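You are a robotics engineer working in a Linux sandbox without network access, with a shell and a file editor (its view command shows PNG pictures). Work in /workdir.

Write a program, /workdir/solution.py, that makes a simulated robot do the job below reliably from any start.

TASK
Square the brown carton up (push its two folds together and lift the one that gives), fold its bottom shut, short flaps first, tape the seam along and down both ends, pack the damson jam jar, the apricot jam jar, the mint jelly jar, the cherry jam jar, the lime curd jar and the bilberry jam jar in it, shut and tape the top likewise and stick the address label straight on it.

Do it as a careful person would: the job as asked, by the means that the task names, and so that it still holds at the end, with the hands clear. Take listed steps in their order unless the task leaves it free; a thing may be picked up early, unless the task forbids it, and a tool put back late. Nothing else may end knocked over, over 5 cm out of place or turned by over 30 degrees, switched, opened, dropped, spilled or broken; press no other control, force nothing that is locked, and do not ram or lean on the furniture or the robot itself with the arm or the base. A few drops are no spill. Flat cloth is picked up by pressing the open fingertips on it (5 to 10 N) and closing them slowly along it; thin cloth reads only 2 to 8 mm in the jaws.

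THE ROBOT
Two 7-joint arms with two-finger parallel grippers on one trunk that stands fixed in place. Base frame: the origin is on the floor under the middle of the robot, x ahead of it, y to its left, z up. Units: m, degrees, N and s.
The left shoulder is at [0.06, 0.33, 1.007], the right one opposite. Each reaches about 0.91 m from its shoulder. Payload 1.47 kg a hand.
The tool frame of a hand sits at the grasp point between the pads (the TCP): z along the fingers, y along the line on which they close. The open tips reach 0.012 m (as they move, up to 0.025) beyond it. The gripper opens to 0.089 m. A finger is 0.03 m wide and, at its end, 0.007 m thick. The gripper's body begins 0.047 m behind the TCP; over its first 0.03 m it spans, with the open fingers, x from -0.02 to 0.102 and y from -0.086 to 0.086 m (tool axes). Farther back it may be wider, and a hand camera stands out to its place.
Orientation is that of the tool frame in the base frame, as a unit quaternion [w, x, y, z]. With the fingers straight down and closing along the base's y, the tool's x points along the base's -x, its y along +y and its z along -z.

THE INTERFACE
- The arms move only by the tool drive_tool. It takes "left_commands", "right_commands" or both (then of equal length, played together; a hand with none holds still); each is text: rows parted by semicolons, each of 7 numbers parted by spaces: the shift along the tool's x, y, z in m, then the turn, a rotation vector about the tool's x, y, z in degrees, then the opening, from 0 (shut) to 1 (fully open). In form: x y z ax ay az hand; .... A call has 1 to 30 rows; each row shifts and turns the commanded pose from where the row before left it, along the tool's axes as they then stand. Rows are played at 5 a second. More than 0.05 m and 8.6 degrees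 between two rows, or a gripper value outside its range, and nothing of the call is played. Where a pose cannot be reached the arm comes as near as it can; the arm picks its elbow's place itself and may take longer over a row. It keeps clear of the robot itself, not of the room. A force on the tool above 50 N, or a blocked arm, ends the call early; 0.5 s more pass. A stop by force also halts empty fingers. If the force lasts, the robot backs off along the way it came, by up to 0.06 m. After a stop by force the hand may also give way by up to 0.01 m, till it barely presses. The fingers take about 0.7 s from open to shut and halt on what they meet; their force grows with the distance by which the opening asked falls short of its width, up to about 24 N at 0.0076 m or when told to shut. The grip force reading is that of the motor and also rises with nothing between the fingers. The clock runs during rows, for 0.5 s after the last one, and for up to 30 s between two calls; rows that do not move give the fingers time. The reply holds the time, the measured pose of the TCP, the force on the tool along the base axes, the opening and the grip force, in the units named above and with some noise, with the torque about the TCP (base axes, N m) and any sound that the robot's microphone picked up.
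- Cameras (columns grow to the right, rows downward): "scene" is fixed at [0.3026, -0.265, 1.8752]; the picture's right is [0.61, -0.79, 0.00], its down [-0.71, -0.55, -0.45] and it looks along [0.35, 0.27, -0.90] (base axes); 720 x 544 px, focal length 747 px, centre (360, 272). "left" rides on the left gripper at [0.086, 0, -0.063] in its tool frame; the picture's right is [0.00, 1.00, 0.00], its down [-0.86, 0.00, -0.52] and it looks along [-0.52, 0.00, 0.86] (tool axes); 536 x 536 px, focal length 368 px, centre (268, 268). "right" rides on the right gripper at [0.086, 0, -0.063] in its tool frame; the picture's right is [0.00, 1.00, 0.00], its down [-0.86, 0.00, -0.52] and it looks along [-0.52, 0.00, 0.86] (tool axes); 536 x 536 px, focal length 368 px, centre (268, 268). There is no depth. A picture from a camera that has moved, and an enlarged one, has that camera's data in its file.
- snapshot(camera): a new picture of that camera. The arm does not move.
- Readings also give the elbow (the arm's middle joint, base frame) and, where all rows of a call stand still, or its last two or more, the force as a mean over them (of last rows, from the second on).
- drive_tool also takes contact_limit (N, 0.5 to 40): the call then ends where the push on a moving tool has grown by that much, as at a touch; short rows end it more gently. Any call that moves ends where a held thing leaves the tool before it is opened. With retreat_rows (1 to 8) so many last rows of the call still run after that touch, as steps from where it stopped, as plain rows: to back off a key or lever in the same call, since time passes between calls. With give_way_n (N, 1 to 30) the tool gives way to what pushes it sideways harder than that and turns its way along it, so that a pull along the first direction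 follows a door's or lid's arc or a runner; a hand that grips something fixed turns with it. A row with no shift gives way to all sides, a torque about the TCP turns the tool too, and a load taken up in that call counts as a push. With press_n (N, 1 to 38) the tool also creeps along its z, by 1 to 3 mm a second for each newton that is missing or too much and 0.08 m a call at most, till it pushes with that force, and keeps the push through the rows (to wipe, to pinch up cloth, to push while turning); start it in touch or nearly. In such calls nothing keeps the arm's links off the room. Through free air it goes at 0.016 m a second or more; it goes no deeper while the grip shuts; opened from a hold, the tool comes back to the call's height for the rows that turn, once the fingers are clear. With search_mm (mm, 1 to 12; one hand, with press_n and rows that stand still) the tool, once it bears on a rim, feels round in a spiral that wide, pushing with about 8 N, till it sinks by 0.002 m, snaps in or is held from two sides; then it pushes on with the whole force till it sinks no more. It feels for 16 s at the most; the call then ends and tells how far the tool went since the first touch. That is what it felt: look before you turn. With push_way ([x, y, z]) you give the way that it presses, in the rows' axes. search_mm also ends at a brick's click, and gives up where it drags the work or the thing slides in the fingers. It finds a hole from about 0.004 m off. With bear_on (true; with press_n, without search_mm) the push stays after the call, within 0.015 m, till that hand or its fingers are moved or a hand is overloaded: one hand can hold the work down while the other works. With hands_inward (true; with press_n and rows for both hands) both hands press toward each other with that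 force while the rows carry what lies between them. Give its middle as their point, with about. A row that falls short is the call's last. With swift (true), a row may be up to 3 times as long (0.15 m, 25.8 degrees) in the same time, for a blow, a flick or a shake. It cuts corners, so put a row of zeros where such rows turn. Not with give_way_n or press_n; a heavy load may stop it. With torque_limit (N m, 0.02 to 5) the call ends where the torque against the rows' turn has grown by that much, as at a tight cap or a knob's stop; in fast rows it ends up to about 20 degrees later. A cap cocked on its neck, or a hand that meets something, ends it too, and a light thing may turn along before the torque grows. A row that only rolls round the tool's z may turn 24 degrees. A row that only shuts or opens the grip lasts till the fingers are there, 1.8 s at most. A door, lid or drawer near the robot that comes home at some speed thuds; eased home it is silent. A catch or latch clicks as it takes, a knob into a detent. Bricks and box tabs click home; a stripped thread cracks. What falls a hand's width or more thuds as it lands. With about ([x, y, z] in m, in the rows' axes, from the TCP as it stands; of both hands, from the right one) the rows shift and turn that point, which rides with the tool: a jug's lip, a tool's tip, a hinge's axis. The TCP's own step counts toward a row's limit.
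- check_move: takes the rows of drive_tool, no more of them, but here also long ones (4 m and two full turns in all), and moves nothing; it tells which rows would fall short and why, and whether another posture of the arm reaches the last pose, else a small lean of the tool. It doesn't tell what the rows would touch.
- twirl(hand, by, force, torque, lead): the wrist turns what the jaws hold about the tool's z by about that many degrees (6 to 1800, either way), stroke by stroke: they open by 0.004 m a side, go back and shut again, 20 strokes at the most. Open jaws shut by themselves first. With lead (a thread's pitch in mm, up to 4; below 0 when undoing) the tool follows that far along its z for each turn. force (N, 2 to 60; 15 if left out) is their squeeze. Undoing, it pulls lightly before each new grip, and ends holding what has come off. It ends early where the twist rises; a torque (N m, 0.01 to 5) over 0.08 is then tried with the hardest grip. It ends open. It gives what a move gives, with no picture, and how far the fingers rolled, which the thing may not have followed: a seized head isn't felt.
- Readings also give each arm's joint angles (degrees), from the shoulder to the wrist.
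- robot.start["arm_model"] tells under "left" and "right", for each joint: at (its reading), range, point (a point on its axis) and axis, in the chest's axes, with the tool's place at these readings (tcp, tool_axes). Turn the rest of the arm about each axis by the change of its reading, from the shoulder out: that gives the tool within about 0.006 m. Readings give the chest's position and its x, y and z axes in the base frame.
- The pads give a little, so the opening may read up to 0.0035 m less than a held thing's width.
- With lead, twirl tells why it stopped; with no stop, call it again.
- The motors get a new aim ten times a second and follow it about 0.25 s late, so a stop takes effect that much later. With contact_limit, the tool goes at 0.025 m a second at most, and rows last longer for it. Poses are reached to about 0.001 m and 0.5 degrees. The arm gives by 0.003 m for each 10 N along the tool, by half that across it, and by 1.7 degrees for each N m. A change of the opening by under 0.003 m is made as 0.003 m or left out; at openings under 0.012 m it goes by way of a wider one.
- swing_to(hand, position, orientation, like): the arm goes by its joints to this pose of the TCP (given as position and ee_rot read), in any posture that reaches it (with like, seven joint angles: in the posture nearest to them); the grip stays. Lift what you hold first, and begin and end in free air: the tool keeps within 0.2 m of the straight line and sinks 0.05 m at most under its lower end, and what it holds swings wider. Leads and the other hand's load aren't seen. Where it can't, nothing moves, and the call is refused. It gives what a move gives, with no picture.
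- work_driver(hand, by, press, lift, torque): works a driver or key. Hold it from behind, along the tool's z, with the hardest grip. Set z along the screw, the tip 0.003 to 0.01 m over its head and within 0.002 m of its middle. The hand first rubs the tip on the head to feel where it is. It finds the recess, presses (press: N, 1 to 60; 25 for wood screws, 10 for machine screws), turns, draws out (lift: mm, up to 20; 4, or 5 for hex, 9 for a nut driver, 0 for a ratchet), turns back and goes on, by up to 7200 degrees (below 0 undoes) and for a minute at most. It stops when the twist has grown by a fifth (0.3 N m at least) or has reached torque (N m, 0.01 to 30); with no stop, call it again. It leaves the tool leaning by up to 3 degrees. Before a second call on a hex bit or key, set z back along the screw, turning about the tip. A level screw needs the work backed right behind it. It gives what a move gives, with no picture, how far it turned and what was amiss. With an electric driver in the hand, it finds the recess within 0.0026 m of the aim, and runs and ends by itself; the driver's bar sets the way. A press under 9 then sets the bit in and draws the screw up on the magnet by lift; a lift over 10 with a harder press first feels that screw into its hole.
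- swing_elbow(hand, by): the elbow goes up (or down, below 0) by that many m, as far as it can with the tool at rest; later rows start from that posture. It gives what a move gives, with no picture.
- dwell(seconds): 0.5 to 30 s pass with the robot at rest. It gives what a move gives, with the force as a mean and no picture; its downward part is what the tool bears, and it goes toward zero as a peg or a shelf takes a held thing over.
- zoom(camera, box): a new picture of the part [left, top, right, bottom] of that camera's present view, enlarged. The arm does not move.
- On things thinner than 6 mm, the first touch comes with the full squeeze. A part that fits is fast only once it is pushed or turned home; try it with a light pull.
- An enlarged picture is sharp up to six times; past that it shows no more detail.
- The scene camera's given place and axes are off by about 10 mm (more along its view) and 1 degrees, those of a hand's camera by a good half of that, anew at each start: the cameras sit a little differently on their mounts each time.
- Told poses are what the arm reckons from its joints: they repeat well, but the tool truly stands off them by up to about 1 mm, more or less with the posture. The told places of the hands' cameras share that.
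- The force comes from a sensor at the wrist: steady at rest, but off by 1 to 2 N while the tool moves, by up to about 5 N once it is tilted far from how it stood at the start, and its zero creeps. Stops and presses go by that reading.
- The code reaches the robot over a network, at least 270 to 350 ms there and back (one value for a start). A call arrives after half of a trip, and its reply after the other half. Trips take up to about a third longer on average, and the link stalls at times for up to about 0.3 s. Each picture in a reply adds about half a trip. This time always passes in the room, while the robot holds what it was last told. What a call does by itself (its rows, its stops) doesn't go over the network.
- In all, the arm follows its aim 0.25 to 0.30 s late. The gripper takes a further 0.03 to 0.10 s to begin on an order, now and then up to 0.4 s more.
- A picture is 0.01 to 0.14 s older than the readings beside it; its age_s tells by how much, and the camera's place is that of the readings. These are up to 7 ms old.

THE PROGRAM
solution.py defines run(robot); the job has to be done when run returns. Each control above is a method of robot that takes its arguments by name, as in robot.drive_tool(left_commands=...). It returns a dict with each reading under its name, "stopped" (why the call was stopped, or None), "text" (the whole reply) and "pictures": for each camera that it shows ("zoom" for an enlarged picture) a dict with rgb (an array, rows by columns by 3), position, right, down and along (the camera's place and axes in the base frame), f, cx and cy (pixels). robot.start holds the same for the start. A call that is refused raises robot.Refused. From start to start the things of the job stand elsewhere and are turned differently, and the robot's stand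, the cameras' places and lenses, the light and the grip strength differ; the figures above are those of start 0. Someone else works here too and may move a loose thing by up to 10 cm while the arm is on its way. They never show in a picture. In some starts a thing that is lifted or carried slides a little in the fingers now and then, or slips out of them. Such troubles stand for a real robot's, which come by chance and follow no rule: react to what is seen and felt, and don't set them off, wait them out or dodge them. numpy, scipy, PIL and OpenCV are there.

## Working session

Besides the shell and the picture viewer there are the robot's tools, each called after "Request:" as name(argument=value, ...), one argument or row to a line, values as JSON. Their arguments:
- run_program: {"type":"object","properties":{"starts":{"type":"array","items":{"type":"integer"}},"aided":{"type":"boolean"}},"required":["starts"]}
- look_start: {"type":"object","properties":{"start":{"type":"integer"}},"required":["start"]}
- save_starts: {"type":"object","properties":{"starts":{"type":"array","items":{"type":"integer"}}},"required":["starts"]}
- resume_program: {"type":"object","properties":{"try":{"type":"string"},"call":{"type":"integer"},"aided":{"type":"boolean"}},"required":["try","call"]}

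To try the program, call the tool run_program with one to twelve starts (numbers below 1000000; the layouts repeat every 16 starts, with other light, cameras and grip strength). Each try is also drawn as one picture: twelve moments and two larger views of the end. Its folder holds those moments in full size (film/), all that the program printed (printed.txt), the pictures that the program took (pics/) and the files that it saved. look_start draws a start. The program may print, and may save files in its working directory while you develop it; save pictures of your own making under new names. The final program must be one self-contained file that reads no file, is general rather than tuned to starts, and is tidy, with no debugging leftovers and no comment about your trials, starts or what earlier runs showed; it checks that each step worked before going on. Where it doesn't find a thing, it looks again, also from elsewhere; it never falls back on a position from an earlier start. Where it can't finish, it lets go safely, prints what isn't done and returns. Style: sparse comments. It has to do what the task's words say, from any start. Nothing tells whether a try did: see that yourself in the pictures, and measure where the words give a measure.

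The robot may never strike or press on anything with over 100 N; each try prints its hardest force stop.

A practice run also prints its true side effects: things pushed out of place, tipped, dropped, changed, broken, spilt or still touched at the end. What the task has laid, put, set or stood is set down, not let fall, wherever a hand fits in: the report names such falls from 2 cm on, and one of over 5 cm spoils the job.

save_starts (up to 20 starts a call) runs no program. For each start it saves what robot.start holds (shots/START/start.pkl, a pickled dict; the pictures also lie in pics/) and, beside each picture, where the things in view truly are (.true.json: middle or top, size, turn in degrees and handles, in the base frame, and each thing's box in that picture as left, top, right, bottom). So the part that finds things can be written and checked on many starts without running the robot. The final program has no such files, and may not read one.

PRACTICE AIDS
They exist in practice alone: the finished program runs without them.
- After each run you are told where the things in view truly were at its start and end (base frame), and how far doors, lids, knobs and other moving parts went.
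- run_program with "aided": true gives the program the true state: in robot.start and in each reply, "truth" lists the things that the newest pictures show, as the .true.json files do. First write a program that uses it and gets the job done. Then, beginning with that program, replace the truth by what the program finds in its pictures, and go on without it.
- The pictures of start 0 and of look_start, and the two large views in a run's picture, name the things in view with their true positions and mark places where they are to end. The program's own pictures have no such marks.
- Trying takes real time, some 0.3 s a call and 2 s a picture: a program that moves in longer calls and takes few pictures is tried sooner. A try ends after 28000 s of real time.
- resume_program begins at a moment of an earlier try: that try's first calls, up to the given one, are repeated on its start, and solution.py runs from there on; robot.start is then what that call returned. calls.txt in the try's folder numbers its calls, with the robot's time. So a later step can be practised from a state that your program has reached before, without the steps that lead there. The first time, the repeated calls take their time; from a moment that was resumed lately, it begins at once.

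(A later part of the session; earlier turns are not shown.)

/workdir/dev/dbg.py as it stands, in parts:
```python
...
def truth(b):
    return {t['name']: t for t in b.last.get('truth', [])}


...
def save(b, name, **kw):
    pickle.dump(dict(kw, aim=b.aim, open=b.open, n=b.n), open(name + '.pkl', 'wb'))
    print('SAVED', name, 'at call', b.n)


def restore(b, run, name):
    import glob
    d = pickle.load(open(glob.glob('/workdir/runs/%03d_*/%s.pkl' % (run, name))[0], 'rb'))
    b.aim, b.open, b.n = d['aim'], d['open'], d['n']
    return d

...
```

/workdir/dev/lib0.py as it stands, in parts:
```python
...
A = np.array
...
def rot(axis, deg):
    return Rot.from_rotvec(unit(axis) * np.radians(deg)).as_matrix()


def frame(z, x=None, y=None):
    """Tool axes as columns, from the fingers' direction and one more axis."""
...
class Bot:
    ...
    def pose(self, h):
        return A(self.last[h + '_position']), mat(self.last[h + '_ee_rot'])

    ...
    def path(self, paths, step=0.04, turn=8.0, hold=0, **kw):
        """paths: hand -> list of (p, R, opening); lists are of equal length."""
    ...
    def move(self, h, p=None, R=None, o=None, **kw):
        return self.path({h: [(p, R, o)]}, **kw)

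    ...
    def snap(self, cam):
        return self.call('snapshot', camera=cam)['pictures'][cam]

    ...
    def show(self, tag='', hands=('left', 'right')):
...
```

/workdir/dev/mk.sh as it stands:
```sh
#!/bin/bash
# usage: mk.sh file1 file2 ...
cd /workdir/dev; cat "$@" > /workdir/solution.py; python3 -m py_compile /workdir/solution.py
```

```bash
cd /workdir/dev; cat > e1.py <<'EOF'
def run(robot):
    b = Bot(robot); b.n = 116; b.open['right'] = 0
    ro = restore(b, 21, 'ready')['ro']; b.n = 116; b.aim = {h: b.pose(h) for h in b.aim}; b.open = {'left': 1, 'right': 0}
    g = A([0.587, -0.404, 0.775])
    b.move('right', g + [0, 0, 0.03])
    b.move('right', g + [0, 0, -0.01], step=0.005, contact_limit=3); b.show('down', ['right'])
    b.move('right', o=0.6, hold=2); b.move('right', b.aim['right'][0] + [0, 0, 0.25]); b.snap('right'); print(truth(b).get('red tape gun'))
    R = frame(-Z, x=X)
    b.move('left', A([0.45, 0.33, 1.05]), R)
    b.move('left', A([0.47, 0.333, 0.85]), rot(Z, 0) @ R)
    b.move('left', A([0.458, 0.333, 0.80]), o=0.8); b.move('left', o=0.4, hold=3); b.show('jar', ['left'])
    b.move('left', A([0.458, 0.333, 0.87]), hold=2); b.show('jar', ['left'])
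    b.move('left', A([0.55, 0.6, 0.87])); b.move('left', A([0.55, 0.6, 0.81]))
    b.move('left', A([0.55, 0.6, 0.79]), step=0.005, contact_limit=2); b.move('left', o=0.8, hold=2); b.move('left', A([0.55, 0.6, 0.95]))
    save(b, 'clear')
    R = frame(rot(Y, 25) @ X, x=Y)
    E = A([0.573, 0.385, 0.816])
    b.move('left', E + [-0.06, 0.05, 0.12], frame(-Z, x=Y), 0.4); print(b.last['left_joint angles'])
    b.move('left', E + [-0.07, 0, 0.04], R); print(b.last['left_joint angles'])
    b.snap('left')
    save(b, 'near')
    g = E + [0.014, 0, -0.002] - R[:, 2] * 0.025
    b.path({'left': [(g - [0.03, 0, 0],), (g,)]}, step=0.01, hold=2); b.show('in', ['left']); b.snap('left')
    b.move('left', o=0, hold=3); b.show('shut', ['left']); b.snap('left')
    b.move('left', g + [-0.02, 0, 0.02], step=0.006, hold=2); b.show('pull', ['left']); b.snap('left'); print(truth(b).get('address label'))
    b.move('left', g + [-0.08, 0, 0.05], step=0.01, hold=2); b.show('pull', ['left']); b.snap('left'); print(truth(b).get('address label'))
    b.move('left', g + [-0.08, 0, 0.2], step=0.02, hold=2); b.show('pull', ['left']); b.snap('left'); print(truth(b).get('address label'))
    save(b, 'held')
EOF
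./mk.sh lib0.py dbg.py e1.py
```

```text
(no output)
```

Request:
resume_program(
  try="runs/030_start7",
  call=116,
  aided=true,
)

```text
start 7: the program ran to its end; ended at 294 s after 28 calls; force stops 0; side effects: parcel label is still touched; picture: runs/032_start7/film.png
truly, at the start (base frame, m): damson jam jar middle [0.458, 0.333, 0.772], turned 129.0 degrees; brown carton inside top [0.56, 0.085, 0.828], turned -90.0 degrees; apricot jam jar middle [0.779, 0.159, 0.772], turned -10.0 degrees; mint jelly jar middle [0.763, 0.256, 0.772], turned -133.0 degrees; cherry jam jar middle [0.784, -0.215, 0.772], turned -85.0 degrees; lime curd jar middle [0.489, -0.253, 0.772], turned 7.0 degrees; bilberry jam jar middle [0.695, -0.262, 0.772], turned -99.0 degrees; address label middle [0.63, 0.385, 0.816], turned -90.0 degrees; brown carton left bottom flap middle [0.515, 0.12, 0.749], turned to 0.0 degrees (shut 90.0, open 0.0); brown carton back bottom flap middle [0.511, -0.085, 0.752], turned to 0.0 degrees (shut 90.0, open 0.0); brown carton front bottom flap middle [0.511, 0.085, 0.742], turned to 0.0 degrees (shut 90.0, open 0.0); brown carton left wall middle [0.605, 0.12, 0.749], turned to 2.0 degrees (shut 90.0, open 0.0); brown carton back wall middle [0.605, -0.085, 0.752], turned to 178.0 degrees (shut 90.0, open 0.0); label feeder middle [0.656, 0.385, 0.777], turned -90.0 degrees; brown carton left top flap middle [0.695, 0.12, 0.749], turned to 0.0 degrees (shut 90.0, open 0.0)
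truly, at the end (base frame, m): brown carton middle [0.584, -0.055, 0.876], turned 4.0 degrees; brown carton inside top [0.578, 0.031, 0.921], turned 4.0 degrees; apricot jam jar middle [0.779, 0.159, 0.772], turned -10.0 degrees; mint jelly jar middle [0.763, 0.256, 0.772], turned -133.0 degrees; cherry jam jar middle [0.784, -0.215, 0.772], turned -85.0 degrees; lime curd jar middle [0.489, -0.253, 0.772], turned 7.0 degrees; bilberry jam jar middle [0.695, -0.262, 0.772], turned -99.0 degrees; address label middle [0.539, 0.385, 0.986], turned -90.0 degrees; red tape gun middle [0.627, -0.386, 0.769], turned 0.0 degrees; label feeder middle [0.656, 0.385, 0.777], turned -90.0 degrees; brown carton back wall middle [0.566, 0.118, 0.876], turned to 88.3 degrees (shut 90.0, open 0.0); brown carton back bottom flap middle [0.569, 0.075, 0.927], turned to 90.3 degrees (shut 90.0, open 0.0); brown carton back top flap middle [0.566, 0.118, 0.783], turned to 0.2 degrees (shut 90.0, open 0.0); brown carton left bottom flap middle [0.496, 0.027, 0.923], turned to 90.0 degrees (shut 90.0, open 0.0); brown carton left wall middle [0.453, 0.023, 0.876], turned to 91.7 degrees (shut 90.0, open 0.0); brown carton right bottom flap middle [0.654, 0.036, 0.923], turned to 90.0 degrees (shut 90.0, open 0.0)
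truly, parts that move: brown carton left bottom flap turns from 90 (shut) to 0 (open) degrees: 0 at the start, 0 to 90 on the way, 90 at the end; brown carton back bottom flap turns from 90 (shut) to 0 (open) degrees: 0 at the start, 0 to 90.3 on the way, 90.3 at the end; brown carton front bottom flap turns from 90 (shut) to 0 (open) degrees: 0 at the start, 0 to 90.2 on the way, 90.2 at the end; brown carton left wall turns from 90 (shut) to 0 (open) degrees: 2 at the start, 2 to 91.7 on the way, 91.7 at the end; brown carton back wall turns from 90 (shut) to 0 (open) degrees: 178 at the start, 88.3 to 178 on the way, 88.3 at the end; brown carton left top flap turns from 90 (shut) to 0 (open) degrees: 0 at the start, 0 to 0 on the way, 0 at the end; brown carton right bottom flap turns from 90 (shut) to 0 (open) degrees: 90 at the start, 90 to 90 on the way, 90 at the end; brown carton right wall turns from 90 (shut) to 0 (open) degrees: 91.7 at the start, 91.7 to 91.7 on the way, 91.7 at the end
[118 t=247] down | R 0.587 -0.404 0.775 e(0.0 0.0 0.0) F(0.0 -0.3 -2.3) o=22.1 STOP
{'name': 'red tape gun', 'centre': [0.627, -0.386, 0.769], 'size': [0.307, 0.125, 0.058], 'yaw': 0.0, 'tilt': 0, 'foot_top_z': [0.74, 0.798], 'handles': [[0.533, -0.404, 0.769]]}
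[125 t=260] jar | L 0.458 0.332 0.801 e(-0.2 -0.6 0.7) F(-1.4 0.3 2.3) o=49.9
[126 t=262] jar | L 0.458 0.333 0.870 e(-0.3 -0.5 0.2) F(-0.8 0.1 -0.9) o=49.9
SAVED clear at call 131
[-36.1, 1.1, 23.3, 121.2, -0.7, 57.8, 77.7]
[111.3, -45.4, -124.0, 164.6, -1.8, -71.0, 48.6]
SAVED near at call 134
[135 t=282] in | L 0.564 0.384 0.824 e(-0.4 -1.5 -0.4) F(-1.1 0.4 1.6) o=35.2
[137 t=284] shut | L 0.565 0.384 0.830 e(0.4 -1.4 5.5) F(-2.5 1.1 8.6) o=2.4
[139 t=287] pull | L 0.544 0.384 0.844 e(-0.7 -0.8 -1.1) F(-1.5 0.3 1.6) o=0.4
{'name': 'address label', 'centre': [0.607, 0.386, 0.819], 'size': [0.076, 0.114, 0.0], 'yaw': -90.0, 'tilt': 11, 'foot_top_z': [0.808, 0.83]}
[141 t=290] pull | L 0.484 0.384 0.874 e(-0.2 -1.1 -0.9) F(-1.5 0.3 1.5) o=0.4
{'name': 'address label', 'centre': [0.539, 0.385, 0.836], 'size': [0.076, 0.114, 0.0], 'yaw': -90.0, 'tilt': 60, 'foot_top_z': [0.787, 0.886]}
[143 t=293] pull | L 0.484 0.384 1.024 e(-0.5 -1.1 -0.4) F(-1.5 0.2 1.5) o=0.4
{'name': 'address label', 'centre': [0.539, 0.385, 0.987], 'size': [0.076, 0.114, 0.0], 'yaw': -90.0, 'tilt': 59, 'foot_top_z': [0.938, 1.036]}
SAVED held at call 144
```

```bash
cd /workdir; ls; ls dev; ls runs | tail -40; cat dev/lib0.py
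```

```text
__pycache__
dev
pics
runs
shots
solution.py
start0
tmp
dbg.py
e1.py
e2.py
kin.py
last.sh
layouts.py
lib0.py
lib1.py
mk.sh
sheet.py
vis.py
002_start1
003_start0
004_start12
005_start12
006_start0
007_start0
008_start7
009_start7
010_start12
010_start7
011_start7
012_start12
013_start12
014_start12
015_start7
016_start7
017_start7
018_start7
019_start7
020_start7
021_start7
022_start7
023_start7
024_start7
025_start7
026_start7
027_start7
028_start7
029_start7
030_start7
031_start7
032_start7
import re
import numpy as np
import cv2
from scipy.spatial.transform import Rotation as Rot
from scipy.optimize import least_squares

A = np.array
norm = np.linalg.norm
X, Y, Z = np.eye(3)
TABLE = 0.74


def unit(v):
    v = A(v, float)
    return v / np.linalg.norm(v)


def rot(axis, deg):
    return Rot.from_rotvec(unit(axis) * np.radians(deg)).as_matrix()


def frame(z, x=None, y=None):
    """Tool axes as columns, from the fingers' direction and one more axis."""
    z = unit(z)
    if x is None:
        x = unit(np.cross(y, z))
    else:
        x = unit(x - z * np.dot(x, z))
    return np.column_stack([x, np.cross(z, x), z])


def quat(R):
    x, y, z, w = Rot.from_matrix(R).as_quat()
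    return [float(w), float(x), float(y), float(z)]


def mat(q):
    return Rot.from_quat([q[1], q[2], q[3], q[0]]).as_matrix()


DOWN = frame(-Z, x=-X)


class Bot:
    def __init__(self, robot):
        self.r = robot
        self.last = robot.start
        self.open = {h: None for h in ('left', 'right')}
        self.n = 0
        self.shoulder = {h: A(self.last['chest position']) + [0.06, s * 0.33, 0] for h, s in (('left', 1), ('right', -1))}
        for h in self.open:
            self.open[h] = float(np.clip(self.last[h + '_opening'] / 0.0888, 0, 1))
        self.aim = {h: self.pose(h) for h in self.open}

    def call(self, name, **kw):
        out = getattr(self.r, name)(**kw)
        self.n += 1
        if 'left_position' in out:
            self.last = out
        return out

    def pose(self, h):
        return A(self.last[h + '_position']), mat(self.last[h + '_ee_rot'])

    def force(self, h):
        return A(self.last.get(h + '_mean force', self.last[h + '_wrist_force']))

    def stretch(self, h, p, R):
        return p - 0.247 * R[:, 2] - self.shoulder[h]

    def spread(self, paths, step, turn):
        """Cuts the way into single rows, drawing the wrist in where a turn would carry it out of reach."""
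        poses = {h: [(*self.aim[h], self.open[h])] for h in paths}
        for goals in zip(*paths.values()):
            legs, m = {}, 1
            for h, g in zip(paths, goals):
                a = poses[h][-1]
                g = [x if y is None else y for x, y in zip(a, tuple(g) + (None,) * 3)]
                rv = Rot.from_matrix(a[1].T @ g[1]).as_rotvec()
                legs[h] = a, g, rv
                m = max(m, int(np.ceil(max(norm(g[0] - a[0]) / step, np.degrees(norm(rv)) / turn) - 1e-6)))
            for h, (a, g, rv) in legs.items():
                most = max(0.675, norm(self.stretch(h, *a[:2])), norm(self.stretch(h, *g[:2])))
                for t in np.arange(1, m + 1) / m:
                    p, R = a[0] + t * (g[0] - a[0]), a[1] @ Rot.from_rotvec(t * rv).as_matrix()
                    w = self.stretch(h, p, R)
                    poses[h].append((p - w * max(0, 1 - most / norm(w)), R, a[2] + t * (g[2] - a[2])))
        return poses

    def path(self, paths, step=0.04, turn=8.0, hold=0, **kw):
        """paths: hand -> list of (p, R, opening); lists are of equal length."""
        poses = self.spread(paths, step, turn)
        rows = {}
        for h, P in poses.items():
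            P += [P[-1]] * hold
            rows[h] = [' '.join('%.5f' % v for v in (*(a[1].T @ (c[0] - a[0])), *Rot.from_matrix(a[1].T @ c[1]).as_rotvec(degrees=True), c[2])) for a, c in zip(P, P[1:])]
        total = len(rows[h])
        for s in range(0, total, 30):
            out = self.call('drive_tool', **{h + '_commands': ';'.join(rows[h][s:s + 30]) for h in paths}, **kw)
            short = 'out of reach' in out['text']
            at = re.search(r'stopped in row (\d+)', out['text'])
            done = min(s + (int(at[1]) if at else 30), total)
            free = out['stopped'] or short or 'press_n' in kw or 'give_way_n' in kw
            for h, P in poses.items():
                p, R, self.open[h] = P[done]
                self.aim[h] = self.pose(h) if free else (p, R)
            if short or out['stopped'] and 'passed its limit' in out['text']:
                self.show('HARD')
                raise SystemExit
            if out['stopped']:
                # a stop takes the push off both hands
                idle = {h: self.aim[h] for h in self.aim if h not in paths and norm(self.aim[h][0] - self.pose(h)[0]) > 0.0015}
                self.aim = {h: self.pose(h) for h in self.aim}
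                if 'left the tool' in out['stopped']:
                    print('RESUME', self.n)
                    rest = {h: P[done:] for h, P in poses.items()}
                    rest.update({h: [a] * (total + 1 - done) for h, a in idle.items()})
                    return self.path(rest, max(step, 0.01) * 1.1, turn * 1.05, **kw)
                if idle:
                    self.path({h: [a] for h, a in idle.items()})
                break
        return out

    def move(self, h, p=None, R=None, o=None, **kw):
        return self.path({h: [(p, R, o)]}, **kw)

    def swing(self, h, p, R, like=None):
        kw = {} if like is None else {'like': [float(v) for v in like]}
        out = self.call('swing_to', hand=h, position=[float(v) for v in p], orientation=quat(R), **kw)
        self.aim[h] = self.pose(h) if out['stopped'] else (A(p, float), R)
        return out

    def snap(self, cam):
        return self.call('snapshot', camera=cam)['pictures'][cam]

    def zoom(self, cam, box):
        return self.call('zoom', camera=cam, box=[int(v) for v in box])['pictures']['zoom']

    def show(self, tag='', hands=('left', 'right')):
        L = self.last
        s = '[%d t=%.0f] %s' % (self.n, L['clock'], tag)
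        f = lambda v, k: ' '.join(('%.' + str(k) + 'f') % x for x in v)
        for h in hands:
            s += ' | %s %s e(%s) F(%s) o=%.1f' % (h[0].upper(), f(L[h + '_position'], 3), f(1000 * (self.pose(h)[0] - self.aim[h][0]), 1), f(self.force(h), 1), 1000 * L[h + '_opening'])
        if L.get('stopped'):
            s += ' STOP'
        known = ('clock', 'left_', 'right_', 'chest', 'left joints', 'right joints')
        extra = [l[:130] for l in L['text'].split('\n') if l and not l.startswith(known) and 'as much as was asked' not in l]
        print(s, *extra)


CAM_P = A([0.086, 0, -0.063])
CAM_ALONG = A([-0.5174, 0, 0.8557])


def look_pose(eye, target, right):
    """Tool pose that puts the hand camera at eye, looking at target."""
    al = unit(A(target) - A(eye))
    r = unit(right - al * np.dot(right, al))
    d = np.cross(al, r)
    C = np.column_stack([r, d, al])
    Ct = np.column_stack([Y, np.cross(CAM_ALONG, Y), CAM_ALONG])
    R = C @ Ct.T
    return A(eye) - R @ CAM_P, R


def project(pic, P):
    d = np.asarray(P, float) - pic['position']
    z = d @ pic['along']
    return np.stack([pic['cx'] + pic['f'] * (d @ pic['right']) / z, pic['cy'] + pic['f'] * (d @ pic['down']) / z], -1)


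def ray(pic, uv):
    uv = np.asarray(uv, float)
    return ((uv[..., :1] - pic['cx']) * pic['right'] + (uv[..., 1:] - pic['cy']) * pic['down']) / pic['f'] + pic['along']


def on_plane(pic, uv, z):
    d = ray(pic, uv)
    return pic['position'] + d * ((z - pic['position'][2]) / d[..., 2:])
```

```bash
cd /workdir; cat dev/lib1.py; cat dev/dbg.py; cat dev/e1.py; cat dev/vis.py; cat dev/mk.sh; cat dev/sheet.py; nproc; free -g
```

```text
class Kin:
    """One arm's kinematics, from the robot's own description of it."""

    def __init__(self, model, chest):
        self.at = np.radians(model['at'])
        self.lo, self.hi = np.radians(A(model['range']).T)
        self.pts = A(model['point']) + chest
        self.axes = A([unit(a) for a in model['axis']])
        self.tcp = A(model['tcp']) + chest
        self.R0 = Rot.from_matrix(A(model['tool_axes']).T).as_matrix()
        self.K = A([np.cross(np.eye(3), a) for a in self.axes])
        self.KK = self.K @ self.K

    def fk(self, q):
        d = (q - self.at)[:, None, None]
        Q = np.eye(3) + np.sin(d) * self.K + (1 - np.cos(d)) * self.KK
        R, t = np.eye(3), np.zeros(3)
        pts, axes = np.empty((7, 3)), np.empty((7, 3))
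        for i in range(7):
            pts[i], axes[i] = R @ self.pts[i] + t, R @ self.axes[i]
            R = R @ Q[i]
            t = pts[i] - R @ self.pts[i]
        return R @ self.tcp + t, R @ self.R0, pts, axes

    def ik(self, p, R, q, steps=60, centre=0.0):
        q = A(q, float)
        mid, half = (self.lo + self.hi) / 2, (self.hi - self.lo) / 2
        for k in range(steps):
            p1, R1, pts, axes = self.fk(q)
            e = np.r_[p - p1, 0.3 * cv2.Rodrigues(R @ R1.T)[0].ravel()]
            size = np.linalg.norm(e)
            pull = centre if k < steps - 10 else 0.0
            if size < 2e-4 and not pull:
                return q
            J = np.vstack([np.cross(axes, p1 - pts).T, 0.3 * axes.T])
            Ji = J.T @ np.linalg.inv(J @ J.T + 2e-4 * np.eye(6))
            dq = Ji @ (e * min(1, 0.1 / (size + 1e-9)))
            dq -= (np.eye(7) - Ji @ J) @ (pull * ((q - mid) / half) ** 3)
            q = np.clip(q + np.clip(dq, -0.4, 0.4), self.lo + 0.04, self.hi - 0.04)
        return q if size < 1e-3 else None

    def margin(self, q):
        return np.degrees(np.minimum(q - self.lo, self.hi - q).min())

    def postures(self, p, R, n=24):
        rng = np.random.default_rng(0)
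        out = []
        for _ in range(n):
            q = rng.uniform([-1.2, -0.6, -1.2, 1.2, -2.5, -1.2, -2.5], [1.2, 1.2, 1.2, 2.4, 2.5, 2.6, 2.5])
            q = self.ik(p, R, q, centre=0.15)
            if q is not None:
                out.append(q)
        return out


import pickle, os


def truth(b):
    return {t['name']: t for t in b.last.get('truth', [])}


def angles(b):
    s = []
    for n, t in truth(b).items():
        if 'now' in t:
            w = n.split()[2:]
            s.append('%s%s=%.0f' % (w[0][0].upper(), w[1][0], t['now']))
    T = truth(b)
    if 'brown carton' in T:
        t = T['brown carton']
        s.append('root %s yaw %s tilt %s' % (t['centre'], t['yaw'], t.get('tilt')))
    print('     ', ' '.join(sorted(s)))


def tip(o):
    return float(np.interp(o, [0, .25, .5, .75, 1], [.025, .0248, .0235, .019, .012]))


def save(b, name, **kw):
    pickle.dump(dict(kw, aim=b.aim, open=b.open, n=b.n), open(name + '.pkl', 'wb'))
    print('SAVED', name, 'at call', b.n)


def restore(b, run, name):
    import glob
    d = pickle.load(open(glob.glob('/workdir/runs/%03d_*/%s.pkl' % (run, name))[0], 'rb'))
    b.aim, b.open, b.n = d['aim'], d['open'], d['n']
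    return d

def touch(P, n, R, o=0.0, gap=0.0):
    w = o * 0.0444 + 0.003
    reach = 0.012 * abs(R[:, 0] @ n) + w * abs(R[:, 1] @ n) + 0.004
    return A(P) - R[:, 2] * (tip(o) - 0.004) + A(n) * (reach + gap), R, o


def gunpose(roller, th, s):
    a = -np.sin(np.radians(th)) * s - np.cos(np.radians(th)) * Z
    c = -np.cross(s, Z)
    return A(roller) - 0.186 * a + 0.032 * np.cross(c, a) + 0.003 * c, frame(-c, x=a)


def look(b, P, size=0.2):
    pic = b.r.start['pictures'].get('scene') or b.snap('scene')
    u, v = project(pic, P)
    w = size * pic['f'] / np.linalg.norm(A(P) - pic['position'])
    b.zoom('scene', [max(0, u - w), max(0, v - w * .75), min(719, u + w), min(543, v + w * .75)])


def box(b):
    T = truth(b)
    t = T['brown carton']
    yaw = t['yaw']
    return A(T['brown carton inside']['top']), yaw

def run(robot):
    b = Bot(robot); b.n = 116; b.open['right'] = 0
    ro = restore(b, 21, 'ready')['ro']; b.n = 116; b.aim = {h: b.pose(h) for h in b.aim}; b.open = {'left': 1, 'right': 0}
    g = A([0.587, -0.404, 0.775])
    b.move('right', g + [0, 0, 0.03])
    b.move('right', g + [0, 0, -0.01], step=0.005, contact_limit=3); b.show('down', ['right'])
    b.move('right', o=0.6, hold=2); b.move('right', b.aim['right'][0] + [0, 0, 0.25]); b.snap('right'); print(truth(b).get('red tape gun'))
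    R = frame(-Z, x=X)
    b.move('left', A([0.45, 0.33, 1.05]), R)
    b.move('left', A([0.47, 0.333, 0.85]), rot(Z, 0) @ R)
    b.move('left', A([0.458, 0.333, 0.80]), o=0.8); b.move('left', o=0.4, hold=3); b.show('jar', ['left'])
    b.move('left', A([0.458, 0.333, 0.87]), hold=2); b.show('jar', ['left'])
    b.move('left', A([0.55, 0.6, 0.87])); b.move('left', A([0.55, 0.6, 0.81]))
    b.move('left', A([0.55, 0.6, 0.79]), step=0.005, contact_limit=2); b.move('left', o=0.8, hold=2); b.move('left', A([0.55, 0.6, 0.95]))
    save(b, 'clear')
    R = frame(rot(Y, 25) @ X, x=Y)
    E = A([0.573, 0.385, 0.816])
    b.move('left', E + [-0.06, 0.05, 0.12], frame(-Z, x=Y), 0.4); print(b.last['left_joint angles'])
    b.move('left', E + [-0.07, 0, 0.04], R); print(b.last['left_joint angles'])
    b.snap('left')
    save(b, 'near')
    g = E + [0.014, 0, -0.002] - R[:, 2] * 0.025
    b.path({'left': [(g - [0.03, 0, 0],), (g,)]}, step=0.01, hold=2); b.show('in', ['left']); b.snap('left')
    b.move('left', o=0, hold=3); b.show('shut', ['left']); b.snap('left')
    b.move('left', g + [-0.02, 0, 0.02], step=0.006, hold=2); b.show('pull', ['left']); b.snap('left'); print(truth(b).get('address label'))
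    b.move('left', g + [-0.08, 0, 0.05], step=0.01, hold=2); b.show('pull', ['left']); b.snap('left'); print(truth(b).get('address label'))
    b.move('left', g + [-0.08, 0, 0.2], step=0.02, hold=2); b.show('pull', ['left']); b.snap('left'); print(truth(b).get('address label'))
    save(b, 'held')
import json, numpy as np, cv2
exec(open('/workdir/dev/lib0.py').read())
def load(f):
    f = f[:-4] if f.endswith('.png') else f
    d = json.load(open(f + '.json'))
    p = {k: (np.array(v) if isinstance(v, list) else v) for k, v in d.items()}
    p['rgb'] = cv2.imread(f + '.png')[:, :, ::-1].copy()
    return p
def tri(obs):
    M = np.zeros((3, 3)); v = np.zeros(3)
    for pic, uv in obs:
        d = unit(ray(pic, uv)); Q = np.eye(3) - np.outer(d, d)
        M += Q; v += Q @ pic['position']
    return np.linalg.solve(M, v)
exec(open('/workdir/dev/lib1.py').read())
import pickle
_d = pickle.load(open('/workdir/shots/0/start.pkl', 'rb'))
KIN = {h: Kin(_d['arm_model'][h], np.array(_d['chest position'])) for h in ('left', 'right')}
np.set_printoptions(precision=3, suppress=True, linewidth=160)
def reach(h, p, R, n=16):
    k = KIN[h]; qs = k.postures(np.array(p, float), R, n)
    qs.sort(key=lambda q: -k.margin(q))
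    seen = []
    for q in qs:
        if all(np.abs(q - s).max() > 0.5 for s in seen):
            seen.append(q); pts = k.fk(q)[2]
            print('  ', h, np.degrees(q).round(), 'margin %.0f' % k.margin(q), 'elbow', pts[3], 'wrist', pts[5])
    if not qs: print('  ', h, 'none')
#!/bin/bash
# usage: mk.sh file1 file2 ...
cd /workdir/dev; cat "$@" > /workdir/solution.py; python3 -m py_compile /workdir/solution.py
import sys, glob
from PIL import Image, ImageDraw
# usage: sheet.py out cols width files...
out, cols, w = sys.argv[1], int(sys.argv[2]), int(sys.argv[3])
fs = sys.argv[4:]
ims = [Image.open(f).convert('RGB') for f in fs]
ims = [i.resize((w, int(i.size[1] * w / i.size[0])), Image.LANCZOS) for i in ims]
h = max(i.size[1] for i in ims)
rows = (len(ims) + cols - 1) // cols
W = Image.new('RGB', (cols * w, rows * h))
for k, i in enumerate(ims):
    d = ImageDraw.Draw(i); d.rectangle([0, 0, 130, 12], fill='black'); d.text((2, 0), fs[k].split('/')[-1][:-4], fill='white')
    W.paste(i, ((k % cols) * w, (k // cols) * h))
W.save(out)
2
               total        used        free      shared  buff/cache   available
Mem:               3           0           3           0           0           3
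Swap:              0           0           0
```

```bash
cd /workdir; for r in 010_start7 011_start7 015_start7 019_start7 020_start7; do echo "=== $r"; awk '/^def run|^def [a-z_]*\(b.*\):$/{p=p} /^def box|^def run/{p=1} p' runs/$r/solution.py; done
```

```text
=== 010_start7
def run(robot):
    import time; t0 = time.time()
    b = Bot(robot)
    (expA if abs(b.pose('left')[0][0] - 0.42) < 0.002 else expB)(b)
    print(t0, time.time())
=== 011_start7
def run(robot):
    b = Bot(robot)
    (expA if b.pose('left')[0][2] < 0.9 else expB)(b)
=== 015_start7
def run(robot):
    b = Bot(robot)
    C = A([0.612, -0.006, 0.828]); o = 0.6
    def both(C, Q, t, pen):
        return {h: wallpose(C + Q @ A([0, s * 0.122, 0]), Q @ (-s * Y), Q @ -Z, t, o, pen, 1) + (o,) for h, s in (('left', 1), ('right', -1))}
    def go(L, **kw):
        return b.path({h: [x[h] for x in L] for h in ('left', 'right')}, **kw)
    I = np.eye(3)
    p, R = b.aim['right']
    b.move('right', p + [0, -.05, .05])
    g = both(C + [0, 0, .15], I, 28, -.04)
    b.move('right', g['right'][0], frame(-Z, x=X)); b.show('a')
    go([g]); b.show('b'); print(b.last['left_joint angles'], b.last['right_joint angles'])
    go([both(C, I, 28, -.04)]); b.snap('scene'); angles(b)
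    go([both(C, I, 28, .005)], step=0.008, hold=2); b.show('squeeze'); angles(b)
    go([both(C + [0, 0, .12], I, 15, .005)], step=0.02, hold=2); b.show('lift'); angles(b)
    C2 = A([0.60, 0.0, 0.74 + 0.137])
    go([both(C + [0, 0, .12], rot(Y, a), 15 * (1 - a / 90), .005) for a in np.linspace(0, 90, 16)[1:]], hold=2); b.show('turn'); angles(b); print(b.last['left_joint angles'], b.last['right_joint angles'])
    go([both(C2 + [0, 0, .01], rot(Y, 90), 0, .005)], step=.02)
    go([both(C2, rot(Y, 90), 0, .005)], step=.004, hold=2); b.show('down'); b.snap('scene'); angles(b)
    save(b, 'down')
    go([both(C2, rot(Y, 90), 0, -.04)], step=.008, hold=2); b.show('free'); angles(b)
    b.snap('scene'); angles(b)
    save(b, 'free')
=== 019_start7
def run(robot):
    b = Bot(robot)
    restore(b, 15, 'free'); b.n = 40
    C = A([0.603, 0.0, 0.876])
    H = {'left': 1, 'right': -1}
    def go(L, **kw):
        return b.path({h: [x[h] for x in L] for h in H}, **kw)
    def pinch(C, yaw, o, up=0.0, ang=0, lean=1):
        Q = rot(Z, yaw)
        out = {}
        for h, s in H.items():
            F = rot(Y, s * ang)
            R = Q @ F @ frame(A([0, -(0.3 if s > 0 else -0.15) * lean, -1]), x=-Y)
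            out[h] = (C + Q @ (A([s * 0.087, 0, 0.0505]) + F @ A([0, 0, 0.0865 + up])), R, o)
        return out
    go([{h: (b.aim[h][0] + [0, 0, 0.2], None, 0.5) for h in H}])
    g = pinch(C, 0, 0.5, 0.06)
    go([{h: (g[h][0] + [0, H[h] * 0.15, 0], g[h][1]) for h in H}, g]); b.show('above'); print(b.last['left_joint angles'], b.last['right_joint angles'])
    go([pinch(C, 0, 0.5)], step=0.02)
    go([pinch(C, 0, 0)], hold=4); b.show('pinch'); b.snap('scene'); angles(b)
    C2 = A([0.57, 0.03, 0.876])
    go([pinch(C + (C2 - C) * k + [0, 0, 0.012], 90 * k, 0, lean=1 - k) for k in np.linspace(0, 1, 16)], hold=1); b.show('turned'); angles(b)
    go([pinch(C2, 90, 0, lean=0)], step=0.006, hold=2); b.show('down'); angles(b); print(b.last['left_joint angles'], b.last['right_joint angles'])
    save(b, 'turned')
    go([pinch(C2, 90, 0.15, lean=0)])
    for a0, a1 in ((0, 30), (30, 60), (60, 75), (75, 35)):
        go([pinch(C2, 90, 0.15, ang=a, lean=0) for a in np.linspace(a0, a1, 6)[1:]], hold=2); b.show(a1); angles(b)
    go([pinch(C2, 90, 0.5, ang=35, lean=0), pinch(C2, 90, 0.5, 0.06, ang=35, lean=0)], step=0.02); b.snap('scene'); angles(b)
    save(b, 'spread')
=== 020_start7
def run(robot):
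    b = Bot(robot)
    restore(b, 19, 'spread')
    C = A([0.567, 0.031, 0.876])
    H = {'left': 1, 'right': -1}
    def go(L, **kw):
        return b.path({h: [x[h] for x in L] for h in H}, **kw)
    def on(out, off, ang, r):
        short = abs(out[0]) > 0.5
        a = np.radians(ang)
        n = out * np.cos(a) + Z * np.sin(a)
        return C + out * (0.121 if short else 0.087) + off + Z * (0.047 if short else 0.0505) + r * (Z * np.cos(a) - out * np.sin(a)) + 0.002 * n, n
    RH = frame(rot(X, -22) @ -Z, x=-Y)
    RN = frame(rot(Y, -55) @ -Z, x=Z)
    def shorts(a, gap=0.0):
        P, n = on(X, Y * 0.022, a, 0.073)
        p, R, _ = touch(P, n, RH, 0, gap)
        p = p + RH[:, 2] * 0.013 - X * 0.0444
        return {'left': (p, R, 1), 'right': touch(*on(-X, Y * 0.01, a, 0.055), RN, 0, gap)}
    g = shorts(0, 0.02)
    go([{h: (b.aim[h][0] + [0, 0, 0.03],) for h in H}, {'left': (g['left'][0] + [-.03, .1, .06], RH, 1), 'right': (g['right'][0] + [-.02, -.12, .1], RN, 0)},
        {'left': (g['left'][0] + [0, 0, .05],), 'right': (g['right'][0] + [-.02, 0, .03],)}, g]); b.show('ready'); print(b.last['left_joint angles'], b.last['right_joint angles'])
    b.snap('scene'); angles(b)
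    for a0, a1 in ((0, 45), (45, 97)):
        go([shorts(a) for a in np.linspace(a0, a1, 7)], hold=2); b.show(a1); angles(b)
    b.snap('left')
    RR = frame(rot(X, 55) @ -Z, x=X)
    fa = lambda a, gap=0.0: touch(*on(-Y, X * -0.02, a, 0.07), RR, 0, gap)
    p = b.aim['right'][0]
    b.path({'right': [(p + [-.06, 0, .04],), (p + [-.08, -.22, .05], RR), (fa(-35, 0.03)[0] + [0, -.04, 0],), fa(-35, 0.015)]}); b.show('ready'); b.snap('scene'); angles(b)
    for a0, a1 in ((-35, 0), (0, 40), (40, 80)):
        b.path({'right': [fa(a) for a in np.linspace(a0, a1, 5)]}, hold=2); b.show(a1); angles(b)
    b.snap('left'); save(b, 'A')
    RL = frame(rot(X, -55) @ -Z, x=X)
    fb = lambda a, gap=0.0: touch(*on(Y, X * -0.02, a, 0.07), RL, 0, gap)
    p = b.aim['left'][0]
    b.path({'left': [(p - RH[:, 2] * 0.12,), (fb(-35, 0.05)[0] + [0, .04, .12], RL, 0), (fb(-35, 0.03)[0] + [0, .03, 0],), fb(-35, 0.015)], 'right': [fa(80), fa(90), fa(93), fa(93)]}); b.show('ready'); b.snap('scene'); angles(b)
    for a0, a1 in ((-35, 0), (0, 40), (40, 80)):
        b.path({'left': [fb(a) for a in np.linspace(a0, a1, 5)]}, hold=2); b.show(a1); angles(b)
    save(b, 'B')
    go([{'left': fb(a), 'right': fa(a)} for a in (70, 60, 50, 40, 30)], hold=2); angles(b)
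    go([{h: (b.aim[h][0] + [0, 0.1 * H[h], 0.08],) for h in H}]); b.snap('scene'); angles(b)
    save(b, 'folded')
```

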